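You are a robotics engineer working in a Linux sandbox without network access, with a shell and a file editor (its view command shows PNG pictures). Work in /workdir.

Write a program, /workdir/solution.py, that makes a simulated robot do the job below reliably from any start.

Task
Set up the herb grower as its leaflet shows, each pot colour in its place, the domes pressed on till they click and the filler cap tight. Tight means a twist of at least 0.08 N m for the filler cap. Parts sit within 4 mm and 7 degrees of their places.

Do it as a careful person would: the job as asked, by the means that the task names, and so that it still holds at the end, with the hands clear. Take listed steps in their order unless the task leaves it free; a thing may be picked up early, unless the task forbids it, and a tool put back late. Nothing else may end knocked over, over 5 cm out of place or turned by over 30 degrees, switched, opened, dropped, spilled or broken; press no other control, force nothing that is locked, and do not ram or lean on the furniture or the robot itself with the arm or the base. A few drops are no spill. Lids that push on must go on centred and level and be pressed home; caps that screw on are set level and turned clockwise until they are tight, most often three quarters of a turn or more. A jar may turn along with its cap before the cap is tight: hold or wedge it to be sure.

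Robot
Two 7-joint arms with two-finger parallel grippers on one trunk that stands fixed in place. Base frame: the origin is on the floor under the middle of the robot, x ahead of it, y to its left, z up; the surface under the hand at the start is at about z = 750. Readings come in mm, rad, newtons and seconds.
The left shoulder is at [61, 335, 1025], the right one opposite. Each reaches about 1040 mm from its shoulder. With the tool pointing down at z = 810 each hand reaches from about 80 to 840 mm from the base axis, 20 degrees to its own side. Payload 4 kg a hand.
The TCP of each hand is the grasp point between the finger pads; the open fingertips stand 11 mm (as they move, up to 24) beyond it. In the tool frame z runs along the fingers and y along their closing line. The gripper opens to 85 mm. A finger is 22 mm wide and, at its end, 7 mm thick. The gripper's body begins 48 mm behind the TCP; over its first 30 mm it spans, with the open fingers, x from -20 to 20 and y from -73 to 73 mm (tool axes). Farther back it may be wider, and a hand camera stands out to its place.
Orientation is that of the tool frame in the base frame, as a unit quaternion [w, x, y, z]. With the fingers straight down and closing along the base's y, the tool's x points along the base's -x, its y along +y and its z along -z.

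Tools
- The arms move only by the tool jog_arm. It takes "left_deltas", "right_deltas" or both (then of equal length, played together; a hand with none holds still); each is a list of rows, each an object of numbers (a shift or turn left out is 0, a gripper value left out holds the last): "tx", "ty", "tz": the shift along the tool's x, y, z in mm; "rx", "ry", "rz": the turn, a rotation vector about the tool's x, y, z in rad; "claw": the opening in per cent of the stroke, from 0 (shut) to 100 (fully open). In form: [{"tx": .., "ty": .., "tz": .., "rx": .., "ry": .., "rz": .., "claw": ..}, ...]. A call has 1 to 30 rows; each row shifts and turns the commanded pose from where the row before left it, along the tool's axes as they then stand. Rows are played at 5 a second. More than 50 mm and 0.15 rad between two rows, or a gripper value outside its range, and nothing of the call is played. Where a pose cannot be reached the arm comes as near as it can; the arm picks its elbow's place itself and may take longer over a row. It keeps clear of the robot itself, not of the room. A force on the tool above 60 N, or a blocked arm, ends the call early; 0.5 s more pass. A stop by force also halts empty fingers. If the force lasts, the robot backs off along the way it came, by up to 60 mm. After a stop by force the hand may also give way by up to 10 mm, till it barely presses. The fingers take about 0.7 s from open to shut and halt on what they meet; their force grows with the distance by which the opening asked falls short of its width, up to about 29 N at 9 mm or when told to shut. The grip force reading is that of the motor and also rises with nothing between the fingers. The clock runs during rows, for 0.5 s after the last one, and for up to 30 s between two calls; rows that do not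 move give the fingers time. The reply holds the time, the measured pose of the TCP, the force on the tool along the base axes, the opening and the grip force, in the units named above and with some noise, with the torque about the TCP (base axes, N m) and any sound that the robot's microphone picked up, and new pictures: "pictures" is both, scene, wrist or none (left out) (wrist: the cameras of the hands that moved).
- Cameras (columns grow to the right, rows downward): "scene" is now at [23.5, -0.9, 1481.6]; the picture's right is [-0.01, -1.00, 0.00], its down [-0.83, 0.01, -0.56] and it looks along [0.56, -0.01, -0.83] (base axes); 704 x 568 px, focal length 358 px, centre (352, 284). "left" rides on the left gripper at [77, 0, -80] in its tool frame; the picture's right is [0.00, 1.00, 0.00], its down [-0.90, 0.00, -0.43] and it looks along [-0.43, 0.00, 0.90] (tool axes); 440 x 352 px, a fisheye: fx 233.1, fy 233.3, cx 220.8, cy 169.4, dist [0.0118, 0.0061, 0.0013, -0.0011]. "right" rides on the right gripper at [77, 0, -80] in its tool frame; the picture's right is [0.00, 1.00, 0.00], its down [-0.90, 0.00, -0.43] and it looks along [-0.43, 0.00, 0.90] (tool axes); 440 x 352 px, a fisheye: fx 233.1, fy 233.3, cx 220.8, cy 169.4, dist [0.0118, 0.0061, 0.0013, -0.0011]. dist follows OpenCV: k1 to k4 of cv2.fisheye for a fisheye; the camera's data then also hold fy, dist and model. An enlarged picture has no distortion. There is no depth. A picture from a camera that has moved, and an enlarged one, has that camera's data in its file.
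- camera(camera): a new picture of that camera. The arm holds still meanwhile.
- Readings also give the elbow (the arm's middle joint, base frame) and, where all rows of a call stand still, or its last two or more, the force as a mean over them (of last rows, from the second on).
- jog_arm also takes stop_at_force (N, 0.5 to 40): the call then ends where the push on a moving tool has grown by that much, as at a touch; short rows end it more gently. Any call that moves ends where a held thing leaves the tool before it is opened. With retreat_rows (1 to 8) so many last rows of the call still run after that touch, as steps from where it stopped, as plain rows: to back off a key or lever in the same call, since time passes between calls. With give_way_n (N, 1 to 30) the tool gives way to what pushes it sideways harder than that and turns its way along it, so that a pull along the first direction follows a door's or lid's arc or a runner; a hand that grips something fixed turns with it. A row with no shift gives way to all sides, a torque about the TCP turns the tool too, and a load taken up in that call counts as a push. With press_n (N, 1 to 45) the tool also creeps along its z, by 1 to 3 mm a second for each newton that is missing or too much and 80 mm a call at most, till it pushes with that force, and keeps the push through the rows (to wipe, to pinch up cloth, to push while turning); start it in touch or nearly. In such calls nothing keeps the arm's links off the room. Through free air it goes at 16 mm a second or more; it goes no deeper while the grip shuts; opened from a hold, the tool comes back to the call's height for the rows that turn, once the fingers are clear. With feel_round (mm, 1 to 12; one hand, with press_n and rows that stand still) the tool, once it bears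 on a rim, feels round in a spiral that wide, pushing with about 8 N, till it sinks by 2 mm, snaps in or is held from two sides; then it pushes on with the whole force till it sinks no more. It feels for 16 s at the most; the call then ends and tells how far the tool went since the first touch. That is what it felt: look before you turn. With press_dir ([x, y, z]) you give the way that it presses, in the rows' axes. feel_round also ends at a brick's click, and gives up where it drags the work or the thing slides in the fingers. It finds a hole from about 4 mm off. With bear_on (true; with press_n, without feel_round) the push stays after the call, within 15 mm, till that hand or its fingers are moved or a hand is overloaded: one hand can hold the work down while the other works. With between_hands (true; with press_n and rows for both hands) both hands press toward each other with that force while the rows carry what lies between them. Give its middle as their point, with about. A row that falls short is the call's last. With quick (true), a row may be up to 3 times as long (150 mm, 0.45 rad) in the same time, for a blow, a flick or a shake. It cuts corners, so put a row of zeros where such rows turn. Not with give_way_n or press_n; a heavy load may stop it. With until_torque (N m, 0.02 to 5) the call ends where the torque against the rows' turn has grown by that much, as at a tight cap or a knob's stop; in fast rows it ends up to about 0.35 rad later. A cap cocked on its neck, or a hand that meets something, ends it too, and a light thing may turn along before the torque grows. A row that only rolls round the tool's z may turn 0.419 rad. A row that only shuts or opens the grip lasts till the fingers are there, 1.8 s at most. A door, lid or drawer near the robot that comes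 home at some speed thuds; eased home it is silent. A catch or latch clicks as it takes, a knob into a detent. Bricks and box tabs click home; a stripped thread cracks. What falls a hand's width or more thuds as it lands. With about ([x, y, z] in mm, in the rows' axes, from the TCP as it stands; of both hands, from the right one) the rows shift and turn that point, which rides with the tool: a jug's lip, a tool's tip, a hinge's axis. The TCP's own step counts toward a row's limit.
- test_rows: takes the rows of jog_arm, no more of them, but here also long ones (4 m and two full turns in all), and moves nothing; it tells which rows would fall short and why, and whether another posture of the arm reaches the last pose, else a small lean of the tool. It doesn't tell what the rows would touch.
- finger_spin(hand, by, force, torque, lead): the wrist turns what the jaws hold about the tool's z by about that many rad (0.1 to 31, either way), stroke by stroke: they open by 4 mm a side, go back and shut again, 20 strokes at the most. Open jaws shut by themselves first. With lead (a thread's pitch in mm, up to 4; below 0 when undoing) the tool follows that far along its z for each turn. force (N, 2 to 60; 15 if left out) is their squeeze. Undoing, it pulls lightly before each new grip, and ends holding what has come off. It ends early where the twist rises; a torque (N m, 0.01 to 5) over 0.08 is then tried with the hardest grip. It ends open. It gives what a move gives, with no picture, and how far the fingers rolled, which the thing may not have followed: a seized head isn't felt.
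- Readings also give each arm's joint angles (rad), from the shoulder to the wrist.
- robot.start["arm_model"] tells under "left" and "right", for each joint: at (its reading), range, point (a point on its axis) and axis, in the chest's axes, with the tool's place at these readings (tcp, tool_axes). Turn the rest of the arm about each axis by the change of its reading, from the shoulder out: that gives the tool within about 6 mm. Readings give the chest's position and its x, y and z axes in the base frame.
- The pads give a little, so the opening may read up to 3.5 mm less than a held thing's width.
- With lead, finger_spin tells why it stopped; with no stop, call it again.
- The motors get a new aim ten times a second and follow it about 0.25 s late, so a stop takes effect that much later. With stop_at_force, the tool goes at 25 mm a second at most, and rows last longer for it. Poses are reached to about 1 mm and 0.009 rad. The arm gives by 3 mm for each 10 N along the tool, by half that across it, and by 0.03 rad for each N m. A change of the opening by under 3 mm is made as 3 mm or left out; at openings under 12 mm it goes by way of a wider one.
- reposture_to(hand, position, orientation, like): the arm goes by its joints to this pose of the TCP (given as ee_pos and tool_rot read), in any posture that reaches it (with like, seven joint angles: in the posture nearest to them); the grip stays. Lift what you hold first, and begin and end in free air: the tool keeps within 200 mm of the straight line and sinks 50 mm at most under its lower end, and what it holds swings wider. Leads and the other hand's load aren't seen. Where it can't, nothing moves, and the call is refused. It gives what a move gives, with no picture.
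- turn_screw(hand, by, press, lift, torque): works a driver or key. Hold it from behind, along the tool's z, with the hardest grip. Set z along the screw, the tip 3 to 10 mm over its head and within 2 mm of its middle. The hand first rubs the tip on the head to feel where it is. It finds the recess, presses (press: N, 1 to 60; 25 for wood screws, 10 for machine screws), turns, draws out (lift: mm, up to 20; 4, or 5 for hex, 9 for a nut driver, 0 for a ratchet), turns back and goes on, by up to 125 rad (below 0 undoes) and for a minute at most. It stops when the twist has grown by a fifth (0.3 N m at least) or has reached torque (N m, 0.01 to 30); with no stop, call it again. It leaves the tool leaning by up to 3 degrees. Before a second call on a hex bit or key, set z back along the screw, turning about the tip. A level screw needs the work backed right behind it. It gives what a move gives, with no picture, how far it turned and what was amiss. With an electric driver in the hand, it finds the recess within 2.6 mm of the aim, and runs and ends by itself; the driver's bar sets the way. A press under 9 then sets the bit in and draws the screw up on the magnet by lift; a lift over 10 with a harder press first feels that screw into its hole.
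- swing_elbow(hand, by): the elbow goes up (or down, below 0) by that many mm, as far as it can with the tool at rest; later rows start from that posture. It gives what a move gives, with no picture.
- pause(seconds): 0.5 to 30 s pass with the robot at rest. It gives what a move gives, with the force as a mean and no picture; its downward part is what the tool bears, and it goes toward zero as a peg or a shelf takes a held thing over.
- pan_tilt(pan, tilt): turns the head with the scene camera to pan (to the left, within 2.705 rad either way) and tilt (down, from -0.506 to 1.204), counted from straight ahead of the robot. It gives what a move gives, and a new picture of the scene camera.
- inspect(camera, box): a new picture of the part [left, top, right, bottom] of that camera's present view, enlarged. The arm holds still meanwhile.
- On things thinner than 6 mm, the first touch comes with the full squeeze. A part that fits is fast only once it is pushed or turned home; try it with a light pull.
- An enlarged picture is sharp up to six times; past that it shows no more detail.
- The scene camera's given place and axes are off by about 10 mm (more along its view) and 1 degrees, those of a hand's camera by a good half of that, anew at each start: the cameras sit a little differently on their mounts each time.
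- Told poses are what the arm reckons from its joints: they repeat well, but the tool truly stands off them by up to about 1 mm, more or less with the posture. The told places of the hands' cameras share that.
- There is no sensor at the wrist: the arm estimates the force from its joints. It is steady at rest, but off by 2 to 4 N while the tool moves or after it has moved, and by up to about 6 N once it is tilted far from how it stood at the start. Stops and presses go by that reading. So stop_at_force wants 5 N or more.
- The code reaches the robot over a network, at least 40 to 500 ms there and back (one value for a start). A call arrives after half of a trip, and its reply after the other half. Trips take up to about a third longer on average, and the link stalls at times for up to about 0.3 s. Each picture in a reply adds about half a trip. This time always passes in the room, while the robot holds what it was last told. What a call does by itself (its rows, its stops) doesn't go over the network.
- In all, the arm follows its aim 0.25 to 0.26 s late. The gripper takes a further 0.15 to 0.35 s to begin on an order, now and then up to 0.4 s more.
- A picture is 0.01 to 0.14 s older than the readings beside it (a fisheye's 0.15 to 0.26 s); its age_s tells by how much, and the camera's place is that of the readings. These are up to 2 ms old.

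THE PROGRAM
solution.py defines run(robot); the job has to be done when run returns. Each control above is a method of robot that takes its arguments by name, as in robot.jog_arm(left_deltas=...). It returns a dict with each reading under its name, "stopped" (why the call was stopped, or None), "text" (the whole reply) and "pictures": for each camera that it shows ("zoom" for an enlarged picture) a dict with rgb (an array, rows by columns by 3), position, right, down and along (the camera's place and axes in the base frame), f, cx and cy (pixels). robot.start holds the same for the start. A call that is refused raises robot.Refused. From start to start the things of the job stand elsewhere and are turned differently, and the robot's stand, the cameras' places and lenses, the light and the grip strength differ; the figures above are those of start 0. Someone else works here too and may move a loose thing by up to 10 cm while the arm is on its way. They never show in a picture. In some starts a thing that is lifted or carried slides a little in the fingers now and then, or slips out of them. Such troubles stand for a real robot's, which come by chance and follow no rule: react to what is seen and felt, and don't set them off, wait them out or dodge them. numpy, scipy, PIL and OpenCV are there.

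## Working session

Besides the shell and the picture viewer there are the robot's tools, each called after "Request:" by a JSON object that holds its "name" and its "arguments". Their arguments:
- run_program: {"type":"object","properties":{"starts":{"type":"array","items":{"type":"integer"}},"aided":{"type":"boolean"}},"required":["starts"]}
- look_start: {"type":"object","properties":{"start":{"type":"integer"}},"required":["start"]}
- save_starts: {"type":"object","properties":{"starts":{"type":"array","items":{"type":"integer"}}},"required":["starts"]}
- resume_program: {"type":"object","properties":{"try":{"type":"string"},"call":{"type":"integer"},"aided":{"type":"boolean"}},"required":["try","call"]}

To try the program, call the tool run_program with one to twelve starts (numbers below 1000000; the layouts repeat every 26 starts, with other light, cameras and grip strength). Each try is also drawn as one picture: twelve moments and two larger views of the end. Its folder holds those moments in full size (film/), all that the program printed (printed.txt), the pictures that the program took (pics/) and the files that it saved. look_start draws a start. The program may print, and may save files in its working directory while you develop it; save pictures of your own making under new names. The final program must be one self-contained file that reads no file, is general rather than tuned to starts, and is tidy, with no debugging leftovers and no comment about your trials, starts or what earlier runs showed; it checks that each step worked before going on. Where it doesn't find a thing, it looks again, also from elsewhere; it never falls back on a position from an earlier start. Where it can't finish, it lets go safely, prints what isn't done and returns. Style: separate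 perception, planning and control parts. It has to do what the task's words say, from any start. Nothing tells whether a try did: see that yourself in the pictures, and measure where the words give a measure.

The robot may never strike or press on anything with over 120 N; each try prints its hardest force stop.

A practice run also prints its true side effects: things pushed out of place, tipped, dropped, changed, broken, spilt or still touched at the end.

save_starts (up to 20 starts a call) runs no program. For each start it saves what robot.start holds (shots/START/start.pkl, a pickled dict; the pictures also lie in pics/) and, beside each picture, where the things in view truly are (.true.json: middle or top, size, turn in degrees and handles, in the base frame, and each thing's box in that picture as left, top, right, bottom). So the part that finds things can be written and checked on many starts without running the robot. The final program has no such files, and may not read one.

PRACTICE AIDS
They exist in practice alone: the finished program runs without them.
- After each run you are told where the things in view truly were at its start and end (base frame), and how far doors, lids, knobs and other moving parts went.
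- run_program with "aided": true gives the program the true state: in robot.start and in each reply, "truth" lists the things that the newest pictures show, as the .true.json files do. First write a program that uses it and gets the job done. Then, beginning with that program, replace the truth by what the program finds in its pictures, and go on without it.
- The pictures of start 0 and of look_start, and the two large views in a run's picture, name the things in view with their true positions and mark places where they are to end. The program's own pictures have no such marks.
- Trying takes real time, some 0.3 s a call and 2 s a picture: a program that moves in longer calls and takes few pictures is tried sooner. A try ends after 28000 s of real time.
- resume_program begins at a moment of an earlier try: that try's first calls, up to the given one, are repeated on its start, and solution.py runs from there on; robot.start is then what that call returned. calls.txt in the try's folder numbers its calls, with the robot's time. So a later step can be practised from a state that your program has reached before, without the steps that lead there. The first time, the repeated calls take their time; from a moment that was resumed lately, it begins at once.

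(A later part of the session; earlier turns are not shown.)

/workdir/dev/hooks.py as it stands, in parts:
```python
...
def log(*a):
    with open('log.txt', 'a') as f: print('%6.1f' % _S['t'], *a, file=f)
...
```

```bash
cd /workdir && grep -v "test_rows" runs/010_start0/log.txt | cut -c1-230 | sed -n '45,200p'
```

```text
  73.3   plan pot deck [413.9 254.8 765.5] 0.1s cost 1.9 side 1 pick [408.9 235.4 788.8] yaw 76 tilt 0 gap 36 drop 0.0 -> seat [544.  -40.4 850.3] yaw -0 tilt 0
  99.7   #48 jog_ r 14  [ 419.9 -519.9 1081.3] yaw 0 tilt 10 F [1.8, -1.1, 1.6] g 85.2 q [-1.5  0.3 -1.2  1.6  0.2  1.3  0.3]  
 103.3   #50 jog_ l 13  [430.8 322.1 993.5] yaw 75 tilt 0 F [-0.6, -0.3, 0.2] g 85.2 q [-0.5  0.3 -0.6  1.8  0.2  1.1 -1.5]  
 103.3     notice [51] 1.0s pot deck [412.9 254.4 765.5] 0.89; dome [435.5 -24.2 768.5] 0.75
 103.3   plan pot deck [412.9 254.4 765.5] 0.1s cost 1.9 side 1 pick [408.  235.  788.8] yaw 76 tilt 0 gap 36 drop 0.0 -> seat [544.  -40.4 850.3] yaw -0 tilt 0
 107.1   #53 jog_ l 6  [408.4 235.  840.9] yaw 76 tilt 0 F [-0.6, -1.1, -2.0] g 36.4 q [-0.1  0.5 -0.5  2.1  0.4  0.7 -2. ]  
 108.5   #54 jog_ l 3  [407.6 235.  814.6] yaw 76 tilt -0 F [-0.5, -0.3, -0.9] g 36.4 q [-0.1  0.6 -0.5  2.1  0.5  0.6 -2. ]  
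 110.7   #55 jog_ l 7 {'stop_at_force': 7.0} [408.  234.6 789. ] yaw 76 tilt -0 F [-0.2, -0.5, -1.2] g 36.4 q [-0.1  0.6 -0.4  2.1  0.5  0.5 -2.1]  
 112.1   #56 jog_ l 1  [407.8 234.8 788.9] yaw 76 tilt -0 F [-1.0, -0.2, 2.2] g 10.0 q [-0.1  0.6 -0.4  2.1  0.5  0.5 -2.1]  
 116.4   #58 jog_ l 16  [543.5 -40.7 882.1] yaw -0 tilt -0 F [-0.7, -1.3, -2.3] g 10.0 q [ 0.3  1.  -0.8  1.1  0.7  1.3 -1. ]  
 116.4     fit 59 pot deck q 0.74 moved [ 0.8 -0.5  0.6] [-0.1 -0.3 -0. ] true-err [-1.5 -1.3  0.3] tilt 0 yaw -90.0
 116.4     fit 59 tank q 0.97 moved [ 0.1 -0.8 -0. ] [ 0.  0. -0.] 
 118.3   #60 jog_ l 3  [543.2 -40.7 862.8] yaw -0 tilt -1 F [-0.7, -1.5, -2.0] g 10.0 q [ 0.3  1.  -0.8  1.1  0.7  1.3 -1. ]  
 120.2   #61 jog_ l 5 {'stop_at_force': 7.0} [542.9 -40.6 854.3] yaw -0 tilt -1 F [-0.6, -1.8, -2.8] g 10.0 q [ 0.3  1.  -0.8  1.1  0.7  1.3 -1. ]  
 121.9   #62 jog_ l 3 {'stop_at_force': 7.0} [543.1 -40.9 850.7] yaw -0 tilt -1 F [-1.4, -0.5, -2.0] g 10.0 q [ 0.3  1.  -0.8  1.1  0.7  1.3 -1. ] stopped in row 3 (left hand): the force on the tool changed by as much as was asked
 123.3   #63 jog_ l 1  [543.1 -41.  850.7] yaw 0 tilt -1 F [-1.5, -0.8, -1.8] g 21.6 q [ 0.3  1.  -0.8  1.1  0.7  1.3 -1. ]  
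 124.7   #64 jog_ l 3  [542.9 -41.1 896.1] yaw 0 tilt -1 F [-0.9, -1.1, -1.4] g 21.6 q [ 0.3  1.  -0.8  1.   0.6  1.4 -1. ]  
 127.0   #66 jog_ l 6  [ 531.8  -39.8 1043.7] yaw 0 tilt 25 F [0.8, -2.5, -1.8] g 85.2 q [ 0.4  0.6 -0.7  1.3  0.8  1.2 -1.2]  
 127.0     fit 67 pot deck q 0.72 moved [ 0.3 -0.3  0.5] [ 0.1 -0.1  0. ] true-err [-0.7 -0.7  0.5] tilt 0 yaw -90.0
 127.0     fit 67 pot deck q 0.71 moved [ 0.3 -0.3  0. ] [ 0. -0.  0.] true-err [-0.7 -0.6 -0. ] tilt 0 yaw -90.0
 127.0 >> The pot deck is in place.
 127.0   plan green pot [598.7 134.7 775.5] 0.7s cost 1.1 side 1 pick [598.7 134.7 806.8] yaw -45 tilt 0 gap 70 drop 6.5 -> seat [598.8  34.4 840.8] yaw -45 tilt -0
 131.5   #69 jog_ l 10  [602.2 131.5 868. ] yaw -45 tilt 0 F [1.0, -1.0, -0.9] g 85.2 q [-0.1  1.  -0.9  1.2  0.8  1.3 -0.1]  
 131.5     notice [70] 0.3s green pot [598.3 133.8 775.5] 0.87; purple pot [680.6 127.5 775.5] 0.84
 131.5   plan green pot [598.3 133.8 775.5] 0.6s cost 1.1 side 1 pick [598.3 133.8 806.8] yaw -45 tilt 0 gap 70 drop 6.5 -> seat [598.8  34.4 840.8] yaw -45 tilt -0
 134.6   #72 jog_ l 3  [598.  133.5 857.5] yaw -45 tilt 0 F [0.6, 0.0, -0.7] g 70.0 q [-0.1  1.  -0.9  1.3  0.8  1.2 -0.1]  
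 136.0   #73 jog_ l 3  [598.1 133.9 832.8] yaw -45 tilt 0 F [-0.9, -0.6, -0.4] g 70.0 q [-0.1  1.  -0.9  1.3  0.8  1.2 -0.1]  
 138.2   #74 jog_ l 7 {'stop_at_force': 7.0} [598.4 134.4 807. ] yaw -45 tilt -0 F [-1.2, -0.8, -0.2] g 70.0 q [-0.1  1.  -0.9  1.3  0.8  1.2 -0.1]  
 140.2   #75 jog_ l 1  [598.2 134.4 807.5] yaw -45 tilt -0 F [-1.7, -0.4, 2.2] g 40.4 q [-0.1  1.  -0.9  1.3  0.8  1.2 -0.1]  
 143.2   #77 jog_ l 9  [598.6  34.3 906.4] yaw -45 tilt 0 F [0.6, -1.2, -0.9] g 40.4 q [ 0.2  1.  -0.9  1.   0.7  1.4 -0.1]  
 143.2     fit 78 green pot q 0.58 moved [-2.   0.8 -3.1] [-1.5 -0.5 -0. ] true-err [-2.1 -0.3 -2.7] tilt 0 yaw -18.0
 143.2     fit 78 pot deck q 0.35 moved [-0.7 -0.4 -0. ] [-0.  0. -0.] true-err [-1.4 -1.1 -0. ] tilt 0 yaw -90.0
 145.1   #79 jog_ l 3  [600.7  33.2 889.3] yaw -45 tilt -1 F [0.5, -0.4, -1.3] g 40.4 q [ 0.2  1.  -0.9  1.   0.8  1.4 -0.1]  
 146.9   #80 jog_ l 5 {'stop_at_force': 7.0} [600.6  33.1 880.1] yaw -45 tilt -1 F [0.2, 0.3, -1.3] g 40.4 q [ 0.2  1.  -0.9  1.   0.8  1.4 -0.1]  
 149.3   #81 jog_ l 8 {'stop_at_force': 7.0} [600.9  34.2 850.9] yaw -45 tilt -1 F [1.2, -0.7, -0.2] g 40.4 q [ 0.2  1.1 -0.9  1.   0.8  1.4 -0.1]  
 150.7   #82 jog_ l 1  [600.8  34.1 850.9] yaw -45 tilt -2 F [0.5, -1.2, -0.4] g 55.2 q [ 0.2  1.1 -0.9  1.   0.8  1.4 -0.1]  
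 152.1   #83 jog_ l 3  [601.   33.7 896.6] yaw -45 tilt -2 F [0.5, -1.0, -0.5] g 55.6 q [ 0.2  1.  -0.9  1.   0.8  1.5 -0.1]  
 153.8   #85 jog_ l 3  [597.1  34.5 883.8] yaw -45 tilt -2 F [-1.3, -1.7, -0.9] g 85.2 q [ 0.2  1.  -0.9  1.   0.8  1.4 -0.1]  
 153.8     fit 86 green pot q 0.97 moved [-0.7 -2.   1.4] [0.4 0.2 0. ] true-err [-1.  -1.6  0.9] tilt 0 yaw -18.0
 153.8 >> The green pot is in place.
 153.8   plan purple pot [680.6 127.5 775.5] 0.8s cost 1.5 side 1 pick [679.7 128.  807.7] yaw -30 tilt 5 gap 70 drop 6.5 -> seat [597.9 -40.1 841.7] yaw -30 tilt 5
 157.2   #88 jog_ l 5  [677.5 129.7 867.5] yaw -30 tilt 5 F [0.0, -0.2, -0.6] g 85.2 q [-0.   1.  -0.9  1.   0.7  1.3 -0.2]  
 157.2     notice [89] 0.3s purple pot [680.4 127.3 775.5] 0.83
 157.2   plan purple pot [680.4 127.3 775.5] 0.7s cost 1.5 side 1 pick [679.4 127.6 807.7] yaw -15 tilt 5 gap 70 drop 6.5 -> seat [597.9 -40.1 841.7] yaw -30 tilt 5
 160.5   #91 jog_ l 4  [679.8 126.9 857.9] yaw -15 tilt 5 F [1.3, -0.8, -0.7] g 70.4 q [ 0.   1.  -0.8  1.   0.7  1.3 -0.4]  
 161.9   #92 jog_ l 3  [678.2 128.3 833.7] yaw -15 tilt 5 F [0.6, 0.3, 0.4] g 70.4 q [ 0.   1.1 -0.8  1.   0.7  1.2 -0.4]  
 163.3   #93 jog_ l 3  [680.2 127.2 833.8] yaw -15 tilt 5 F [0.2, -0.8, 0.3] g 70.4 q [ 0.   1.1 -0.8  1.   0.7  1.2 -0.4]  
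 164.7   #94 jog_ l 3  [679.8 127.2 833.7] yaw -15 tilt 5 F [0.7, -1.6, -1.2] g 70.4 q [ 0.   1.1 -0.8  1.   0.7  1.2 -0.4]  
 166.9   #95 jog_ l 7 {'stop_at_force': 7.0} [679.4 127.  807.6] yaw -15 tilt 5 F [-1.4, -0.7, -0.6] g 70.4 q [ 0.   1.1 -0.8  1.1  0.8  1.1 -0.5]  
 168.8   #96 jog_ l 1  [679.9 127.6 808.7] yaw -15 tilt 5 F [-0.9, -0.2, 1.2] g 40.0 q [ 0.   1.1 -0.8  1.1  0.8  1.2 -0.5]  
 172.3   #98 jog_ l 12  [597.5 -40.4 906.5] yaw -30 tilt 5 F [0.5, -0.5, -2.7] g 40.0 q [ 0.3  1.  -0.8  0.9  0.7  1.4 -0.4]  
 172.3     fit 99 purple pot q 0.69 moved [-2.   0.5 -4.4] [-1.3 -2.1  0. ] true-err [-3.2 -0.2 -4.1] tilt 0 yaw -22.0
 172.3     fit 99 pot deck q 0.54 moved [-0.8 -0.5  0. ] [ 0. -0. -0.] true-err [-1.5 -1.2 -0. ] tilt 0 yaw -90.0
 174.2   #100 jog_ l 3  [600.4 -42.3 891.9] yaw -30 tilt 3 F [0.0, -0.1, -1.7] g 40.0 q [ 0.3  1.1 -0.8  0.9  0.7  1.4 -0.4]  
 176.0   #101 jog_ l 5 {'stop_at_force': 7.0} [601.2 -41.9 883.1] yaw -30 tilt 3 F [-1.2, 0.0, -2.2] g 40.0 q [ 0.3  1.1 -0.8  0.9  0.7  1.4 -0.4]  
 178.4   #102 jog_ l 8 {'stop_at_force': 7.0} [600.4 -42.  853.2] yaw -30 tilt 3 F [0.0, -1.0, -2.3] g 40.0 q [ 0.3  1.1 -0.8  0.9  0.8  1.3 -0.4]  
 179.8   #103 jog_ l 1  [600.6 -41.9 853.3] yaw -30 tilt 3 F [-0.2, -1.4, -2.0] g 55.2 q [ 0.3  1.1 -0.8  0.9  0.8  1.3 -0.4]  
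 181.2   #104 jog_ l 3  [600.2 -42.5 898.8] yaw -30 tilt 3 F [-1.0, -0.6, -0.7] g 55.2 q [ 0.3  1.  -0.8  0.9  0.7  1.4 -0.4]  
 182.9   #106 jog_ l 3  [593.2 -35.8 882.9] yaw -30 tilt 3 F [0.4, -0.5, 0.7] g 85.2 q [ 0.3  1.  -0.8  0.9  0.7  1.4 -0.4]  
 182.9     fit 107 purple pot q 0.97 moved [ 0.5 -1.   0.9] [ 0.1  0.2 -0. ] true-err [-1.7 -1.6  0.4] tilt 0 yaw -18.0
 182.9 >> The purple pot is in place.
 182.9   plan yellow pot [853.6 263.8 775.5] 0.5s cost 2.4 side 1 pick [847.9 265.3 809.4] yaw -15 tilt 30 gap 70 drop 6.5 -> seat [ 597.2 -109.9  843.4] yaw -75 tilt 30
 187.6   #109 jog_ l 13  [812.3 274.5 858.8] yaw -15 tilt 30 F [-0.9, -0.6, -2.2] g 85.2 q [-0.3  1.1 -0.8  1.2  0.9  0.7 -0.3]  
 187.6     notice [110] 0.4s yellow pot [853.4 262.8 775.5] 0.91
 187.6   plan yellow pot [853.4 262.8 775.5] 0.4s cost 2.4 side 1 pick [847.7 264.3 809.4] yaw -15 tilt 30 gap 70 drop 6.5 -> seat [ 597.2 -109.9  843.4] yaw -75 tilt 30
 190.6   #112 jog_ l 3  [848.3 264.6 861.5] yaw -15 tilt 30 F [-1.4, -3.4, -2.3] g 70.0 q [-0.3  1.1 -0.8  1.   0.9  0.8 -0.2]  
 192.1   #113 jog_ l 3  [847.3 264.3 834. ] yaw -15 tilt 30 F [-0.9, -0.9, -1.3] g 70.0 q [-0.3  1.2 -0.8  1.   0.9  0.7 -0.3]  
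 194.3   #114 jog_ l 7 {'stop_at_force': 7.0} [846.6 264.5 809.4] yaw -15 tilt 30 F [-0.9, -3.1, -1.2] g 70.0 q [-0.3  1.2 -0.8  1.   0.9  0.7 -0.3]  
 196.3   #115 jog_ l 1  [847.  264.8 810.7] yaw -15 tilt 30 F [-1.2, -2.8, 0.4] g 40.4 q [-0.3  1.2 -0.8  1.   0.9  0.7 -0.3]  
 202.2   #117 jog_ l 24  [590.3 -81.4 910.3] yaw -75 tilt 30 F [-0.4, -0.2, -0.1] g 40.4 q [-0.   1.1 -1.2  1.3  0.9  0.9  0.2]  
 202.2     fit 118 yellow pot q 0.50 moved [ 0.1 -1.1 -3.9] [ 0.2  0.1 -0. ] true-err [-1.  -0.9 -3.8] tilt 0 yaw -169.0
 202.2     fit 118 pot deck q 0.47 moved [ 0.5 -0.  -0. ] [0. 0. 0.] true-err [-1.3 -0.7 -0. ] tilt 0 yaw -90.0
 204.4   #119 jog_ l 4  [ 596.9 -109.   889.6] yaw -75 tilt 30 F [0.5, -1.1, -3.1] g 40.4 q [ 0.   1.1 -1.2  1.3  0.9  0.9  0.2]  
 206.2   #120 jog_ l 5 {'stop_at_force': 7.0} [ 596.5 -108.8  880. ] yaw -75 tilt 30 F [-0.1, -2.0, -2.4] g 40.4 q [ 0.   1.1 -1.2  1.3  0.9  0.8  0.2]  
 208.6   #121 jog_ l 8 {'stop_at_force': 7.0} [ 596.9 -109.6  852. ] yaw -75 tilt 30 F [-1.4, -0.3, -0.9] g 40.4 q [ 0.   1.2 -1.1  1.3  0.9  0.8  0.2]  
 210.0   #122 jog_ l 1  [ 597.  -109.6  852.5] yaw -75 tilt 30 F [-1.4, -0.3, -0.7] g 55.6 q [ 0.   1.2 -1.1  1.3  0.9  0.8  0.2]  
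 211.4   #123 jog_ l 3  [ 597.4 -109.   897.2] yaw -75 tilt 30 F [-2.1, -1.2, -1.5] g 55.6 q [ 0.   1.1 -1.2  1.3  0.9  0.9  0.2]  
 213.1   #125 jog_ l 3  [588.3 -76.6 871.6] yaw -75 tilt 30 F [-1.8, -1.3, 0.0] g 85.2 q [-0.   1.1 -1.2  1.4  0.9  0.8  0.2]  
 213.1     fit 126 yellow pot q 1.00 moved [-1.3 -0.4  2.3] [ 0.  -0.1  0.1] true-err [-1.5 -1.   1.8] tilt 0 yaw -171.0
 213.1 >> The yellow pot is in place.
 213.1   plan yellow pot [584.6 463.9 775.5] 0.9s cost 1.2 side 1 pick [584.6 463.9 806.8] yaw 0 tilt 0 gap 70 drop 6.5 -> seat [532.3  -0.6 840.8] yaw -60 tilt -0
 218.6   #128 jog_ l 15  [590.1 464.  867.2] yaw -0 tilt -0 F [0.0, -0.1, -1.9] g 85.2 q [-0.7  0.9 -0.9  1.4  0.7  1.2 -0.2]  
 218.6     notice [129] 0.5s yellow pot [584.3 463.1 775.5] 0.90; lamp pole [580.9 401.3 756. ] tilt 90 0.77
 218.6   plan yellow pot [584.3 463.1 775.5] 0.8s cost 1.2 side 1 pick [584.3 463.1 806.8] yaw 0 tilt 0 gap 70 drop 6.5 -> seat [532.3  -0.6 840.8] yaw -60 tilt -0
 222.1   #131 jog_ l 3  [583.9 462.6 857.9] yaw -0 tilt -0 F [0.5, -0.3, -0.7] g 70.4 q [-0.7  0.9 -0.9  1.4  0.7  1.2 -0.3]  
 223.4   #132 jog_ l 3  [584.6 464.1 832.2] yaw 0 tilt 0 F [0.7, -2.0, -1.2] g 70.4 q [-0.7  0.9 -0.8  1.4  0.7  1.1 -0.3]  
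 224.8   #133 jog_ l 3  [584.7 462.7 832.7] yaw 0 tilt 0 F [0.0, -0.3, -0.7] g 70.4 q [-0.7  0.9 -0.8  1.4  0.7  1.1 -0.3]  
 227.0   #134 jog_ l 7 {'stop_at_force': 7.0} [584.8 462.5 807.2] yaw 0 tilt 0 F [-0.4, -0.7, -0.9] g 70.4 q [-0.7  1.  -0.8  1.5  0.8  1.  -0.3]  
 229.2   #135 jog_ l 1  [584.4 462.5 808.1] yaw 0 tilt 0 F [-0.7, -0.6, 1.6] g 40.0 q [-0.7  1.  -0.8  1.5  0.8  1.  -0.3]  
 234.5   #137 jog_ l 21  [532.1  -0.3 906.7] yaw -60 tilt 0 F [-0.9, -0.2, -1.0] g 40.0 q [ 0.2  1.  -1.   1.2  0.8  1.4 -0.1]  
 234.5     fit 138 yellow pot q 0.53 moved [-1.   0.8 -2.3] [-1.5 -0.6  0. ] true-err [-1.9 -0.4 -2.2] tilt 0 yaw -73.0
 234.5     fit 138 pot deck q 0.32 moved [-0.1 -0.2 -0. ] [-0. -0.  0.] true-err [-1.8 -0.9 -0. ] tilt 0 yaw -90.0
 236.4   #139 jog_ l 3  [534.5  -2.4 890.3] yaw -60 tilt -1 F [-1.4, 0.2, -0.7] g 40.0 q [ 0.2  1.  -1.   1.2  0.8  1.4 -0.1]  
 238.2   #140 jog_ l 5 {'stop_at_force': 7.0} [534.3  -2.4 880.3] yaw -60 tilt -1 F [-0.6, 0.3, -0.9] g 40.0 q [ 0.2  1.  -1.   1.2  0.8  1.4 -0.1]  
 240.6   #141 jog_ l 8 {'stop_at_force': 7.0} [534.3  -2.  850.7] yaw -60 tilt -1 F [-0.6, -0.8, -1.0] g 40.0 q [ 0.2  1.  -1.   1.2  0.8  1.3 -0.1]  
 241.9   #142 jog_ l 1  [534.3  -2.1 851.1] yaw -60 tilt -1 F [-0.6, -0.9, -1.0] g 54.8 q [ 0.2  1.  -1.   1.2  0.8  1.3 -0.1]  
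 243.4   #143 jog_ l 3  [533.9  -2.7 896.4] yaw -60 tilt -1 F [0.0, -0.7, -0.6] g 54.8 q [ 0.2  1.  -1.   1.2  0.8  1.4 -0.1]  
 245.1   #145 jog_ l 3  [531.    1.7 883.2] yaw -60 tilt -1 F [-0.2, -0.7, -0.2] g 84.8 q [ 0.2  1.  -1.   1.2  0.8  1.4 -0.1]  
 245.1     fit 146 yellow pot q 0.94 moved [ 1.1 -2.5  1.7] [ 0.  -0.1  0.1] true-err [-1.6 -2.1  1.1] tilt 0 yaw -72.0
 245.1 >> The yellow pot is in place.
 245.1   plan green pot [868.4 352.7 775.5] 0.5s cost 2.4 side 1 pick [862.5 352.7 809.4] yaw 0 tilt 30 gap 70 drop 6.5 -> seat [532.3 -74.7 843.4] yaw -90 tilt 30
 250.2   #148 jog_ l 15  [826.6 352.5 858.8] yaw 0 tilt 30 F [0.7, -2.4, -1.2] g 84.8 q [-0.4  1.1 -0.8  1.1  1.   0.7 -0.6]  
 250.2     notice [149] 0.2s green pot [868.1 352.  775.5] 0.98
 250.2   plan green pot [868.1 352.  775.5] 0.4s cost 2.4 side 1 pick [862.2 352.  809.4] yaw 0 tilt 30 gap 70 drop 6.5 -> seat [532.3 -74.7 843.4] yaw -90 tilt 30
 253.0   #151 jog_ l 3  [862.2 351.1 860.7] yaw -0 tilt 30 F [-1.5, -3.0, -1.1] g 70.0 q [-0.3  1.1 -0.8  0.9  1.   0.8 -0.4]  
 254.4   #152 jog_ l 3  [862.  352.8 835.4] yaw 0 tilt 30 F [-1.1, -1.8, -1.2] g 70.0 q [-0.3  1.2 -0.8  0.9  1.   0.8 -0.5]  
 255.8   #153 jog_ l 3  [862.5 352.  836. ] yaw 0 tilt 30 F [-1.0, -2.0, -1.4] g 70.0 q [-0.3  1.2 -0.8  0.9  1.   0.8 -0.5]  
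 258.0   #154 jog_ l 7 {'stop_at_force': 7.0} [862.3 351.3 808.5] yaw 0 tilt 30 F [-0.9, -3.1, -1.3] g 70.0 q [-0.3  1.2 -0.7  1.   1.   0.7 -0.5]  
 260.1   #155 jog_ l 1  [862.4 351.4 809.9] yaw 0 tilt 30 F [-1.2, -3.0, 0.4] g 40.4 q [-0.3  1.2 -0.7  1.   1.   0.7 -0.5]  
 266.6   #157 jog_ l 27  [531.5 -44.3 909.1] yaw -90 tilt 30 F [-0.6, 0.0, -0.5] g 40.4 q [-0.2  1.1 -1.4  1.5  0.9  1.   0.4]  
 266.6     fit 158 green pot q 0.69 moved [-0.9 -3.  -7.2] [-4.6  0.4  0. ] true-err [-1.7 -3.1 -6.5] tilt 0 yaw -26.0
 266.6     fit 158 pot deck q 0.58 moved [-0.2  0.9 -0. ] [ 0. -0. -0.] true-err [-1.9  0.3 -0. ] tilt 0 yaw -90.0
 268.8   #159 jog_ l 4  [532.8 -74.1 896.2] yaw -90 tilt 25 F [-1.1, 0.8, 0.2] g 40.4 q [-0.   1.1 -1.3  1.4  0.9  1.   0.4]  
 270.6   #160 jog_ l 5 {'stop_at_force': 7.0} [533. -74. 887.] yaw -90 tilt 25 F [-1.0, -0.3, 0.0] g 40.4 q [-0.   1.1 -1.3  1.4  0.9  1.   0.4]  
 272.9   #161 jog_ l 8 {'stop_at_force': 7.0} [532.3 -74.2 857.2] yaw -90 tilt 25 F [-1.9, 0.0, 0.0] g 40.4 q [-0.   1.2 -1.3  1.4  1.   0.9  0.4]  
 274.3   #162 jog_ l 1  [533.3 -74.4 857.6] yaw -90 tilt 25 F [-2.4, 0.0, -0.2] g 55.6 q [-0.   1.2 -1.3  1.4  1.   0.9  0.4]  
 275.8   #163 jog_ l 3  [533.  -73.8 902.9] yaw -90 tilt 25 F [-0.8, -1.3, -1.7] g 55.6 q [-0.   1.1 -1.3  1.4  0.9  1.   0.4]  
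 277.5   #165 jog_ l 3  [531.9 -45.4 877. ] yaw -90 tilt 25 F [-1.3, -2.3, -0.3] g 85.2 q [-0.1  1.1 -1.3  1.5  0.9  1.   0.4]  
 277.5     fit 166 green pot q 1.00 moved [ 0.3 -0.2  1. ] [ 0.  0. -0.] true-err [-1.4 -0.8  0.5] tilt 0 yaw -26.0
 277.5 >> The green pot is in place.
 277.5   plan plug [448.4 -86.7 777. ] 1.3s cost 1.6 side -1 pick [447.5 -87.5 811.8] yaw 45 tilt 5 gap 50 drop 13.0 -> seat [597.9  33.5 848.2] yaw 45 tilt 5
 284.2   #168 jog_ l 19  [ 419.6  519.6 1080.5] yaw -0 tilt 10 F [-1.1, -1.7, -2.3] g 85.2 q [-1.6  0.5 -1.6  1.6  0.5  1.4 -0. ]  
 288.2   #170 jog_ r 14  [446.9 -87.9 871.9] yaw 45 tilt 5 F [1.5, -0.7, 2.5] g 85.2 q [-0.1  0.7 -0.9  1.8  0.7  0.9 -0.4]  
 288.2     notice [171] 0.2s plug [448.2 -86.8 777. ] 0.92; plug [ 376.3 -120.   777. ] 0.89; dome [434.2 -23.9 768.5] 0.79
 288.2   plan plug [448.2 -86.8 777. ] 0.7s cost 1.6 side -1 pick [447.4 -87.6 811.8] yaw 45 tilt 5 gap 50 drop 13.0 -> seat [597.9  33.5 848.2] yaw 45 tilt 5
 291.3   #173 jog_ r 3  [447.9 -87.7 863.5] yaw 45 tilt 5 F [1.6, -0.3, 2.4] g 50.4 q [-0.   0.7 -0.9  1.8  0.7  0.9 -0.4]  
 292.7   #174 jog_ r 3  [446.5 -87.6 839. ] yaw 45 tilt 5 F [1.2, 0.6, 2.7] g 50.4 q [-0.   0.7 -0.9  1.8  0.8  0.8 -0.5]  
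 294.1   #175 jog_ r 3  [447.6 -87.7 838.1] yaw 45 tilt 5 F [1.1, 0.2, 4.3] g 50.0 q [-0.   0.8 -0.9  1.8  0.8  0.8 -0.5]  
 296.2   #176 jog_ r 7 {'stop_at_force': 7.0} [448.3 -88.3 812.1] yaw 45 tilt 5 F [2.2, -0.9, 4.5] g 50.0 q [ 0.   0.8 -0.8  1.9  0.8  0.8 -0.5]  
 298.3   #177 jog_ r 1  [448.4 -88.3 812.6] yaw 45 tilt 5 F [2.3, -0.8, 4.8] g 24.4 q [ 0.   0.8 -0.8  1.9  0.8  0.8 -0.5]  
 302.1   #179 jog_ r 13  [598.9  34.1 922.4] yaw 45 tilt 5 F [0.6, -1.2, 1.8] g 24.4 q [ 0.3  1.  -0.9  0.9  0.7  1.4 -0.2]  
 302.1     fit 180 plug q 0.95 moved [-0.6  0.4  0.7] [-0.3  1.3 -0.1] true-err [-0.9 -1.  -0.5] tilt 1 yaw 153.0
 302.1     fit 180 green pot q 0.61 moved [ 0.1 -0.2  0. ] [0. 0. 0.] true-err [-1.2 -0.8 -0.5] tilt 0 yaw -18.0
 304.0   #181 jog_ r 3  [597.4  32.9 902.4] yaw 45 tilt 6 F [2.1, 0.3, 2.3] g 24.4 q [ 0.3  1.  -0.8  1.   0.7  1.3 -0.2]  
 305.8   #182 jog_ r 5 {'stop_at_force': 7.0} [597.5  32.2 893.2] yaw 45 tilt 6 F [0.2, 1.0, 4.7] g 24.4 q [ 0.3  1.  -0.8  1.   0.7  1.3 -0.2]  
 308.2   #183 jog_ r 8 {'stop_at_force': 7.0} [597.7  32.8 860.5] yaw 45 tilt 6 F [2.0, -0.9, 4.4] g 24.4 q [ 0.3  1.  -0.8  1.1  0.8  1.2 -0.2]  
 309.6   #184 jog_ r 1  [597.6  32.9 860.8] yaw 45 tilt 6 F [2.0, -0.9, 4.5] g 36.0 q [ 0.3  1.  -0.8  1.1  0.8  1.2 -0.2]  
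 311.0   #185 jog_ r 3  [597.6  33.5 906.3] yaw 45 tilt 6 F [0.5, -1.0, 1.7] g 36.0 q [ 0.3  1.  -0.9  1.   0.7  1.3 -0.2]  
 313.3   #187 jog_ r 3  [590.4  27.3 888.8] yaw 45 tilt 6 F [1.6, -0.7, 1.9] g 85.2 q [ 0.2  1.  -0.8  1.1  0.7  1.2 -0.2]  
 313.3     fit 188 plug q 1.00 moved [-0.2 -0.1  1.5] [-0. -0.  0.] true-err [-1.5 -0.7 -0. ] tilt 0 yaw 149.0
 313.3 >> The plug is in place.
 313.3   plan plug [ 545.7 -246.3  777. ] 1.0s cost 1.3 side -1 pick [ 545.7 -246.3  810.9] yaw 30 tilt 0 gap 50 drop 13.0 -> seat [598.8 -40.6 847.4] yaw 45 tilt 0
 317.7   #190 jog_ r 9  [ 551.1 -242.9  871.1] yaw 30 tilt 0 F [1.4, -2.0, 2.6] g 85.2 q [-0.3  0.8 -0.9  1.6  0.7  1.1 -0.2]  
 317.7     notice [191] 0.9s plug [ 545.7 -246.7  777. ] 0.94
 317.7   plan plug [ 545.7 -246.7  777. ] 0.9s cost 1.3 side -1 pick [ 545.7 -246.7  810.9] yaw 30 tilt 0 gap 50 drop 13.0 -> seat [598.8 -40.6 847.4] yaw 45 tilt 0
 321.7   #193 jog_ r 3  [ 546.  -246.9  863.2] yaw 30 tilt 0 F [2.0, -0.2, 3.5] g 51.2 q [-0.3  0.8 -0.9  1.6  0.7  1.1 -0.2]  
 323.1   #194 jog_ r 3  [ 545.2 -246.6  837.4] yaw 30 tilt -0 F [1.0, -1.0, 4.7] g 51.2 q [-0.3  0.8 -0.8  1.6  0.7  1.  -0.2]  
 325.2   #195 jog_ r 7 {'stop_at_force': 7.0} [ 545.3 -246.5  810.7] yaw 30 tilt -0 F [1.9, 0.3, 4.2] g 50.8 q [-0.3  0.9 -0.8  1.6  0.7  1.  -0.2]  
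 326.8   #196 jog_ r 1  [ 545.5 -246.5  811.2] yaw 30 tilt -0 F [1.9, 0.2, 4.4] g 24.4 q [-0.3  0.9 -0.8  1.6  0.7  1.  -0.2]  
 330.5   #198 jog_ r 13  [598.9 -41.  921.4] yaw 45 tilt 0 F [2.2, -0.4, 1.6] g 24.4 q [ 0.2  1.  -0.9  1.   0.7  1.4 -0.1]  
 330.5     fit 199 plug q 1.00 moved [0.2 0.4 0.4] [-1.3  0.6 -0. ] true-err [-0.8 -0.5 -0.4] tilt 0 yaw 163.0
 330.5     fit 199 purple pot q 0.57 moved [1.  0.5 0. ] [-0.  0. -0.] true-err [-1.2 -1.1 -0.5] tilt 0 yaw -18.0
 332.5   #200 jog_ r 3  [598.6 -41.8 901.3] yaw 45 tilt 1 F [1.7, -1.7, 3.5] g 24.4 q [ 0.1  1.  -0.9  1.1  0.7  1.4 -0.1]  
 333.9   #201 jog_ r 3  [599.6 -40.6 900.6] yaw 45 tilt 1 F [2.0, -1.3, 3.4] g 24.4 q [ 0.1  1.  -0.9  1.1  0.7  1.4 -0.1]  
 335.7   #202 jog_ r 5 {'stop_at_force': 7.0} [599.7 -40.5 891.7] yaw 45 tilt 1 F [0.1, -0.3, 3.9] g 24.4 q [ 0.1  1.  -0.9  1.1  0.7  1.3 -0.1]  
 338.1   #203 jog_ r 8 {'stop_at_force': 7.0} [599.6 -40.3 860.1] yaw 45 tilt 1 F [-0.2, -0.6, 1.3] g 24.4 q [ 0.1  1.  -0.9  1.1  0.7  1.3 -0.1]  
```

View /workdir/runs/010_start0/film.png

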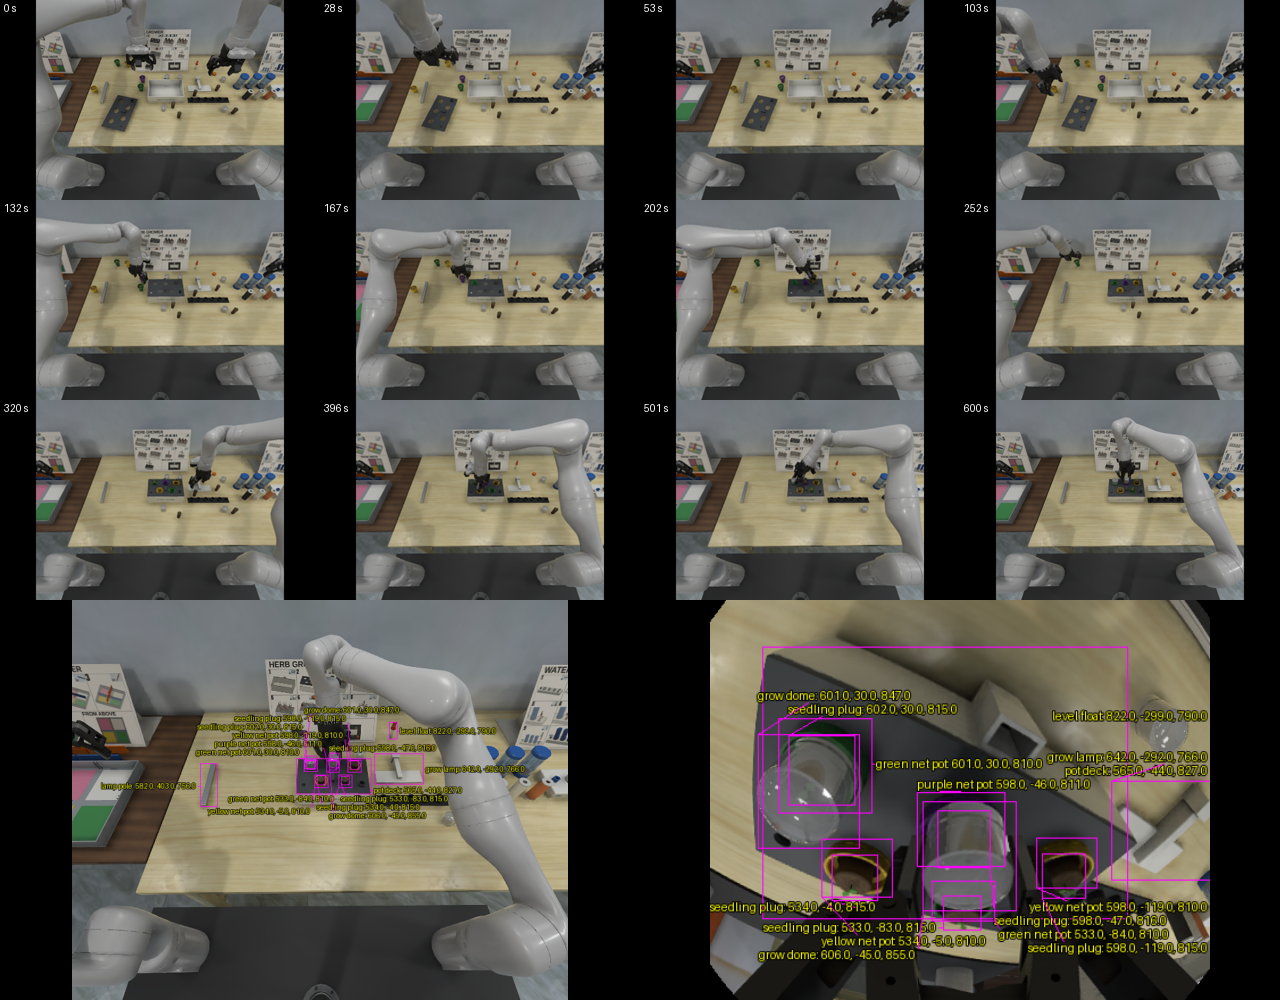

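```bash
cd /workdir && cat > lg.sh <<'EOF'
#!/bin/sh
# lg.sh run from_time to_time
awk -v a=$2 -v b=$3 '{t=$1+0; if ($1 ~ /^[0-9.]+$/) on=(t>=a && t<=b); if (on) print}' /workdir/runs/$1*/log.txt | sed -e 's/ q \[[^]]*\]//' -e "s/{'stop_at_force': 7.0}/saf/" -e 's/stopped in row \([0-9]*\) ([a-z]* hand): the force on the tool changed by as much as was asked/TOUCH\1/' -e 's/  */ /g' -e 's/jog_ //' | cut -c1-${4:-200}
EOF
chmod +x lg.sh; grep -n "in place" runs/010_start0/log.txt | tail -3; ./lg.sh 010_start0 440 610; cat runs/010_start0/texts.txt | cut -c1-900 | head -60
```

```text
244: 401.9 >> The plug is in place.
264: 433.1 >> The plug is in place.
295: 507.2 >> The dome is in place.
 443.5 #272 r 18 [712.8 -65. 847.1] yaw -90 tilt -35 F [-0.1, 0.9, 2.0] g 64.4 
 444.9 #273 r 3 [713.5 -63.9 821.5] yaw -90 tilt -35 F [-0.4, -0.3, 1.1] g 64.4 
 446.3 #274 r 3 [713. -65.4 822.4] yaw -90 tilt -35 F [0.4, 0.4, 2.0] g 64.4 
 449.1 #275 r 10 saf [713.1 -65.7 785.1] yaw -90 tilt -35 F [0.5, -0.9, 2.8] g 64.4 
 451.4 #276 r 1 [713.3 -65.7 785.9] yaw -90 tilt -35 F [0.4, -0.7, 2.7] g 34.4 
 454.8 #278 r 11 [601.3 27.2 903.5] yaw -75 tilt -35 F [1.0, 0.1, 2.2] g 34.4 
 454.8 fit 279 dome q 0.81 moved [-1.4 6.1 -2.6] [ 3.8 0.8 -0. ] true-err [-2.3 5.1 -2.6] tilt 0 yaw -87.0
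 454.8 fit 279 green pot q 0.67 moved [-0.5 0.7 0. ] [ 0. -0. 0.] true-err [-1.7 0.1 -0.5] tilt 0 yaw -18.0
 456.7 #280 r 3 [602. 22.6 888.2] yaw -75 tilt -31 F [-0.2, -0.1, 2.0] g 36.8 
 458.4 #281 r 5 saf [602.1 23.2 879.9] yaw -75 tilt -31 F [-0.6, -0.1, 6.3] g 37.2 
 460.0 #282 r 5 saf [602. 24.1 879.2] yaw -74 tilt -32 F [0.5, 0.8, 5.3] g 37.2 TOUCH4; the commanded pose now lies on the row's line, as far along as the tool got {'stopped in row 4 (right hand)': "t
 475.2 #283 r 5 {'press_n': 28, 'feel_round': 4} [607.1 22.3 871.6] yaw -75 tilt -32 F [-0.7, -0.9, 3.9] g 37.2 stopped in row 5 (right hand): it sank and bears again, or is held from two sides; the c
 477.2 #285 r 4 [602.8 21.7 907.1] yaw -74 tilt -31 F [-0.5, 0.8, 1.2] g 37.2 
 477.2 fit 286 dome q 0.66 moved [-0.3 -1.9 1.4] [-1.9 0.6 0.3] true-err [-1.8 3.5 -2.5] tilt 2 yaw -87.0
 477.2 fit 286 green pot q 0.69 moved [0.6 2.4 0. ] [ 0. -0. -0.] true-err [-1.6 0.7 -0.5] tilt 0 yaw -18.0
 479.1 #287 r 3 [602.8 26. 885.7] yaw -75 tilt -33 F [-0.1, -0.1, 3.2] g 37.2 
 480.5 #288 r 3 [602. 24.8 885.6] yaw -75 tilt -33 F [1.4, 1.0, 2.8] g 37.2 
 481.9 #289 r 3 [603.3 25. 885.5] yaw -75 tilt -33 F [-1.0, 1.1, 4.0] g 37.2 
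 483.4 #290 r 3 [602.4 25.8 885.9] yaw -75 tilt -33 F [0.3, -1.6, 1.3] g 37.2 
 485.2 #291 r 5 saf [602. 25.2 876.3] yaw -75 tilt -33 F [1.1, 0.1, 3.3] g 37.2 
 486.9 #292 r 4 saf [602.7 25.7 871.8] yaw -75 tilt -33 F [-0.4, -1.0, 3.2] g 37.2 TOUCH4; the commanded pose now lies on the row's line, as far along as the tool got {'stopped in row 4 (right hand)':
 501.1 #293 r 5 {'press_n': 28, 'feel_round': 4} [601.8 28.3 863.7] yaw -75 tilt -33 F [-0.2, 1.9, 4.6] g 37.2 stopped in row 5 (right hand): it sank and bears again, or is held from two sides; the co
 502.5 #294 r 1 [602.8 28.2 863.1] yaw -75 tilt -33 F [-1.8, 0.3, 2.1] g 49.2 
 503.9 #295 r 3 [602.7 27.9 908.2] yaw -75 tilt -33 F [1.4, 1.4, 3.0] g 49.2 
 507.2 #297 r 11 [580.4 45.9 907.1] yaw -30 tilt 12 F [1.6, 0.1, 2.4] g 85.2 
 507.2 fit 298 dome q 0.68 moved [-0. 1.3 1.7] [-0.1 -0.1 0. ] true-err [-2.3 -0.3 0.2] tilt 0 yaw -88.0
 507.2 >> The dome is in place.
 507.2 plan dome [434.2 -23.9 768.5] 1.0s cost 1.6 side -1 pick [434.2 -23.9 783.2] yaw 15 tilt 0 gap 64 drop 0.0 -> seat [598.8 -40.6 860.1] yaw 30 tilt 0
 511.7 #300 r 9 [434.5 -24.4 851.3] yaw 15 tilt 0 F [0.9, 0.6, 1.0] g 85.2 
 511.7 notice [301] 0.2s dome [434. -25.3 768.5] 0.81
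 511.7 plan dome [434. -25.3 768.5] 0.6s cost 1.6 side -1 pick [434. -25.3 783.2] yaw 15 tilt 0 gap 64 drop 0.0 -> seat [598.8 -40.6 860.1] yaw 30 tilt 0
 514.5 #303 r 3 [433.6 -25.3 845.3] yaw 15 tilt -0 F [2.1, -2.0, 3.1] g 64.0 
 515.9 #304 r 3 [434.8 -24.7 819.1] yaw 15 tilt -0 F [1.5, -0.6, 2.3] g 64.0 
 517.3 #305 r 3 [433.7 -26. 820.1] yaw 15 tilt -0 F [1.2, 1.0, 2.9] g 64.0 
 520.1 #306 r 10 saf [433.8 -25.6 782.5] yaw 15 tilt -0 F [0.1, -1.6, 4.1] g 64.0 
 522.2 #307 r 1 [434.3 -25.9 783. ] yaw 15 tilt 0 F [0.6, 0.3, 2.0] g 35.2 
 525.7 #309 r 12 [598.8 -41.9 900.5] yaw 30 tilt 0 F [-0.5, -0.1, 2.9] g 35.2 
 525.7 fit 310 dome q 0.64 moved [-1.8 -0.4 0.5] [-1.2 3.9 0. ] true-err [-5.2 -2.4 -0.5] tilt 0 yaw -118.0
 525.7 fit 310 purple pot q 0.64 moved [0.7 0.4 0. ] [-0. 0. 0.] true-err [-1.5 -0.2 -0.5] tilt 0 yaw -17.0
 527.6 #311 r 3 [600.7 -39.3 881.2] yaw 30 tilt 5 F [0.8, -0.3, 0.3] g 37.6 
 529.0 #312 r 3 [600.5 -40.8 880.1] yaw 30 tilt 4 F [2.7, 0.1, 1.4] g 38.0 
 530.4 #313 r 3 [600.2 -39.3 880.4] yaw 30 tilt 4 F [2.0, 0.1, 3.0] g 38.0 
 531.7 #314 r 3 [600. -40.3 880.3] yaw 30 tilt 4 F [1.1, 0.8, 2.9] g 38.0 
 533.5 #315 r 5 saf [600.2 -40.4 871.9] yaw 30 tilt 4 F [2.5, 2.3, 2.7] g 38.0 
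 535.1 #316 r 5 saf [600.7 -39.9 867.9] yaw 30 tilt 4 F [2.4, -0.6, 3.1] g 38.0 TOUCH4; the commanded pose now lies on the row's line, as far along as the tool got {'stopped in row 4 (right hand)': "t
 550.7 #317 r 5 {'press_n': 28, 'feel_round': 4} [603.9 -53.6 867.2] yaw 31 tilt 5 F [-0.3, 3.9, 10.0] g 37.6 {'the right tool went since the first touch': [3.3, -13.7, -0.5]}
 552.6 #319 r 4 [599.1 -42.5 894.6] yaw 30 tilt 4 F [1.9, -1.9, 0.4] g 37.6 
 552.6 fit 320 dome q 0.90 moved [-2. -1.4 0.9] [ 4.5 -9.2 0.2] true-err [-6.9 -4.2 -0.6] tilt 1 yaw -115.0
 552.6 fit 320 purple pot q 0.34 moved [-0.5 -2.5 0. ] [ 0. -0. -0.] true-err [-3.7 0.9 -0.5] tilt 0 yaw -15.0
 554.8 #321 r 4 [604. -37.8 879.1] yaw 30 tilt -6 F [-0.1, 0.9, 1.1] g 37.6 
 556.5 #322 r 5 saf [604. -37.5 870.7] yaw 30 tilt -6 F [-0.1, 0.9, 2.8] g 37.6 
 558.0 #323 r 5 saf [604.3 -37.6 870.4] yaw 30 tilt -5 F [2.2, -0.2, 1.7] g 37.6 TOUCH3; the commanded pose now lies on the row's line, as far along as the tool got {'stopped in row 3 (right hand)': "
 575.4 #324 r 5 {'press_n': 28, 'feel_round': 4} [605.5 -38.4 867.1] yaw 29 tilt -5 F [-1.7, -1.5, 9.9] g 37.6 {'the right tool went since the first touch': [1.1, -1.1, -3.2]}
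 577.3 #326 r 4 [604.3 -38.1 893.8] yaw 30 tilt -6 F [0.6, 0.2, -0.3] g 37.6 
 577.3 fit 327 dome q 0.74 moved [-0.9 -0.8 0.5] [ 3.3 -6. 0.2] true-err [-7.6 -4.7 0.9] tilt 2 yaw -112.0
 577.3 fit 327 purple pot q 0.62 moved [ 0.8 -2.2 0. ] [ 0. 0. -0.] true-err [-1.4 0.1 -0.5] tilt 0 yaw -17.0
 579.2 #328 r 3 [606.8 -38.5 877.5] yaw 30 tilt -13 F [1.5, -2.2, 2.7] g 37.6 
 581.0 #329 r 5 saf [607. -38.3 869.4] yaw 30 tilt -13 F [1.3, -0.1, 6.0] g 37.6 
 582.5 #330 r 5 saf [607.7 -38.1 869.1] yaw 30 tilt -12 F [1.8, 0.7, 6.7] g 37.6 TOUCH3; the commanded pose now lies on the row's line, as far along as the tool got {'stopped in row 3 (right hand)': "
 599.9 #331 r 5 {'press_n': 28, 'feel_round': 4} [605.6 -45.1 867.2] yaw 29 tilt -12 F [5.9, 3.9, 9.6] g 37.6 {'the right tool went since the first touch': [-1.8, -6.6, -2.1]}
 599.9 >> Trouble: the dome does not go in.
 599.9 Traceback (most recent call last):
 File "solution.py", line 1661, in run
 try: (globals().get('experiment') or _run)(_Robot(robot))
 ~~~~~~~~~~~~~~~~~~~~~~~~~~~~~~~~~~~~~^^^^^^^^^^^^^^^
 File "solution.py", line 1551, in run
 Job(robot).build()
 ~~~~~~~~~~~~~~~~^^
 File "solution.py", line 1541, in build
 self.mount(Seat(DOME, pot, Pose((0, 0, POT_STEP)), 16, push=28))
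 ~~~~~~~~~~^^^^^^^^^^^^^^^^^^^^^^^^^^^^^^^^^^^^^^^^^^^^^^^^^^^^^^
 File "solution.py", line 1512, in mount
 self.insert(hand, seat, plan)
 ~~~~~~~~~~~^^^^^^^^^^^^^^^^^^
 File "solution.py", line 1490, in insert
 raise Trouble(f'the {seat.kind.name} does not go in')
<run_path>.Trouble: the dome does not go in

#283 time_s: 475.2
left_ee_pos: [419.5, 519.3, 1080.6]
left_tool_rot: [-0.002, 0.996, 0.0, 0.088]
left_ft_force: [0.2, -0.3, -0.5]
left_mean force: [0.01, -0.92, -1.3]
left_wrist_torque: [0.11, -0.05, -0.02]
left_finger_gap: 85.2
left_finger_force: 0.0
left_joint angles: [-1.553, 0.527, -1.576, 1.607, 0.538, 1.367, -0.04]
left_elbow: [51.9, 536.8, 1390.9]
right_ee_pos: [607.1, 22.3, 871.6]
right_tool_rot: [-0.175, 0.764, -0.582, -0.218]
right_ft_force: [-0.7, -0.9, 3.9]
right_mean force: [-0.24, 1.07, 10.45]
right_wrist_torque: [-0.2, 0.06, -0.09]
right_finger_gap: 37.2
right_finger_force: 28.9
right_joint angles: [-0.002, 1.063, -0.768, 1.091, 0.108, 1.037, -1.756]
right_elbow: [425.0, -338.0, 1233.2]
right joints allow a turn about the tool's z of: [1.745, -5.236]
the right tool went since the first touch: [4.9, -1.5, -7.1]
chest position: [0.1, -0.0, 1025.0]
chest axes: [[1.0, 0.0, 0.0], [0.0, 1.0, 0.0], [0.0, 0.0, 1.0]]
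head pan, tilt: [-0.012, 0.977]
stopped in row 5 (right hand): it sank and bears again, or is held from two sides; the commanded pose is now the measured one
#293 time_s: 501.1
left_ee_pos: [419.3, 519.3, 1080.6]
left_tool_rot: [-0.002, 0.996, 0.0, 0.088]
left_ft_force: [1.5, -1.3, -1.7]
left_mean force: [0.49, -1.15, -1.35]
left_wrist_torque: [0.25, 0.07, -0.01]
left_finger_gap: 85.2
left_finger_force: 0.0
left_joint angles: [-1.553, 0.527, -1.574, 1.607, 0.538, 1.365, -0.04]
left_elbow: [51.9, 535.9, 1392.1]
right_ee_pos: [601.8, 28.3, 863.7]
right_tool_rot: [-0.178, 0.76, -0.583, -0.225]
right_ft_force: [-0.2, 1.9, 4.6]
right_mean force: [-0.6, 0.28, 10.02]
right_wrist_torque: [-0.69, 0.08, 0.04]
right_finger_gap: 37.2
right_finger_force: 28.8
right_joint angles: [0.007, 1.063, -0.74, 1.117, 0.063, 1.004, -1.733]
right_elbow: [426.0, -334.1, 1233.0]
right joints allow a turn about the tool's z of: [1.745, -5.411]
the right tool went since the first touch: [-0.9, 2.5, -7.9]
chest position: [-0.0, -0.0, 1025.0]
chest axes: [[1.0, 0.0, 0.0001], [0.0, 1.0, 0.0], [-0.0001, 0.0, 1.0]]
head pan, tilt: [-0.012, 0.977]
heard: snap
stopped in row 5 (right hand): it sank and bears again, or is held from two sides; the commanded pose is now the measured one
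#317 time_s: 550.7
left_ee_pos: [419.2, 519.4, 1080.6]
left_tool_rot: [-0.002, 0.996, 0.0, 0.088]
left_ft_force: [-0.5, -0.7, -2.3]
left_mean force: [-0.06, -0.51, -2.15]
left_wrist_torque: [0.19, -0.12, -0.08]
left_finger_gap: 85.2
left_finger_force: 0.0
left_joint angles: [-1.555, 0.527, -1.574, 1.607, 0.538, 1.365, -0.038]
```

```bash
cd /workdir && grep "#293" runs/010_start0/log.txt | cut -c150-; cat > ovm.py <<'EOF'
import sys,glob,cv2,numpy as np
# ovm.py run n n n ... : montage of overlays
run=glob.glob('/workdir/runs/'+sys.argv[1]+'*')[0]
ims=[]
for n in sys.argv[2:]:
    im=cv2.imread(f'{run}/ov/{int(n):04d}.jpg')
    c=np.zeros((480,480,3),np.uint8); k=480/max(im.shape[:2]); im=cv2.resize(im,None,fx=k,fy=k,interpolation=cv2.INTER_CUBIC)[:480,:480]; c[:im.shape[0],:im.shape[1]]=im
    cv2.putText(c,n,(4,16),0,.6,(0,0,255),2); ims.append(c)
w=3 if len(ims)!=4 else 2
while len(ims)%w: ims.append(np.zeros_like(ims[0]))
cv2.imwrite('/workdir/tmp/a.png',np.vstack([np.hstack(ims[i:i+w]) for i in range(0,len(ims),w)]))
EOF
python3 ovm.py 010_start0 279 286 298 310 320 327
```

```text
.  -1.7] stopped in row 5 (right hand): it sank and bears again, or is held from two sides; the commanded pose is now the measured one {'the right tool went since the first touch': [-0.9, 2.5, -7.9], 'heard': 'snap', 'stopped in row 5 (right hand)': 'it sank and bears again, or is held from two sides; the commanded pose is now the measured one'}
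```

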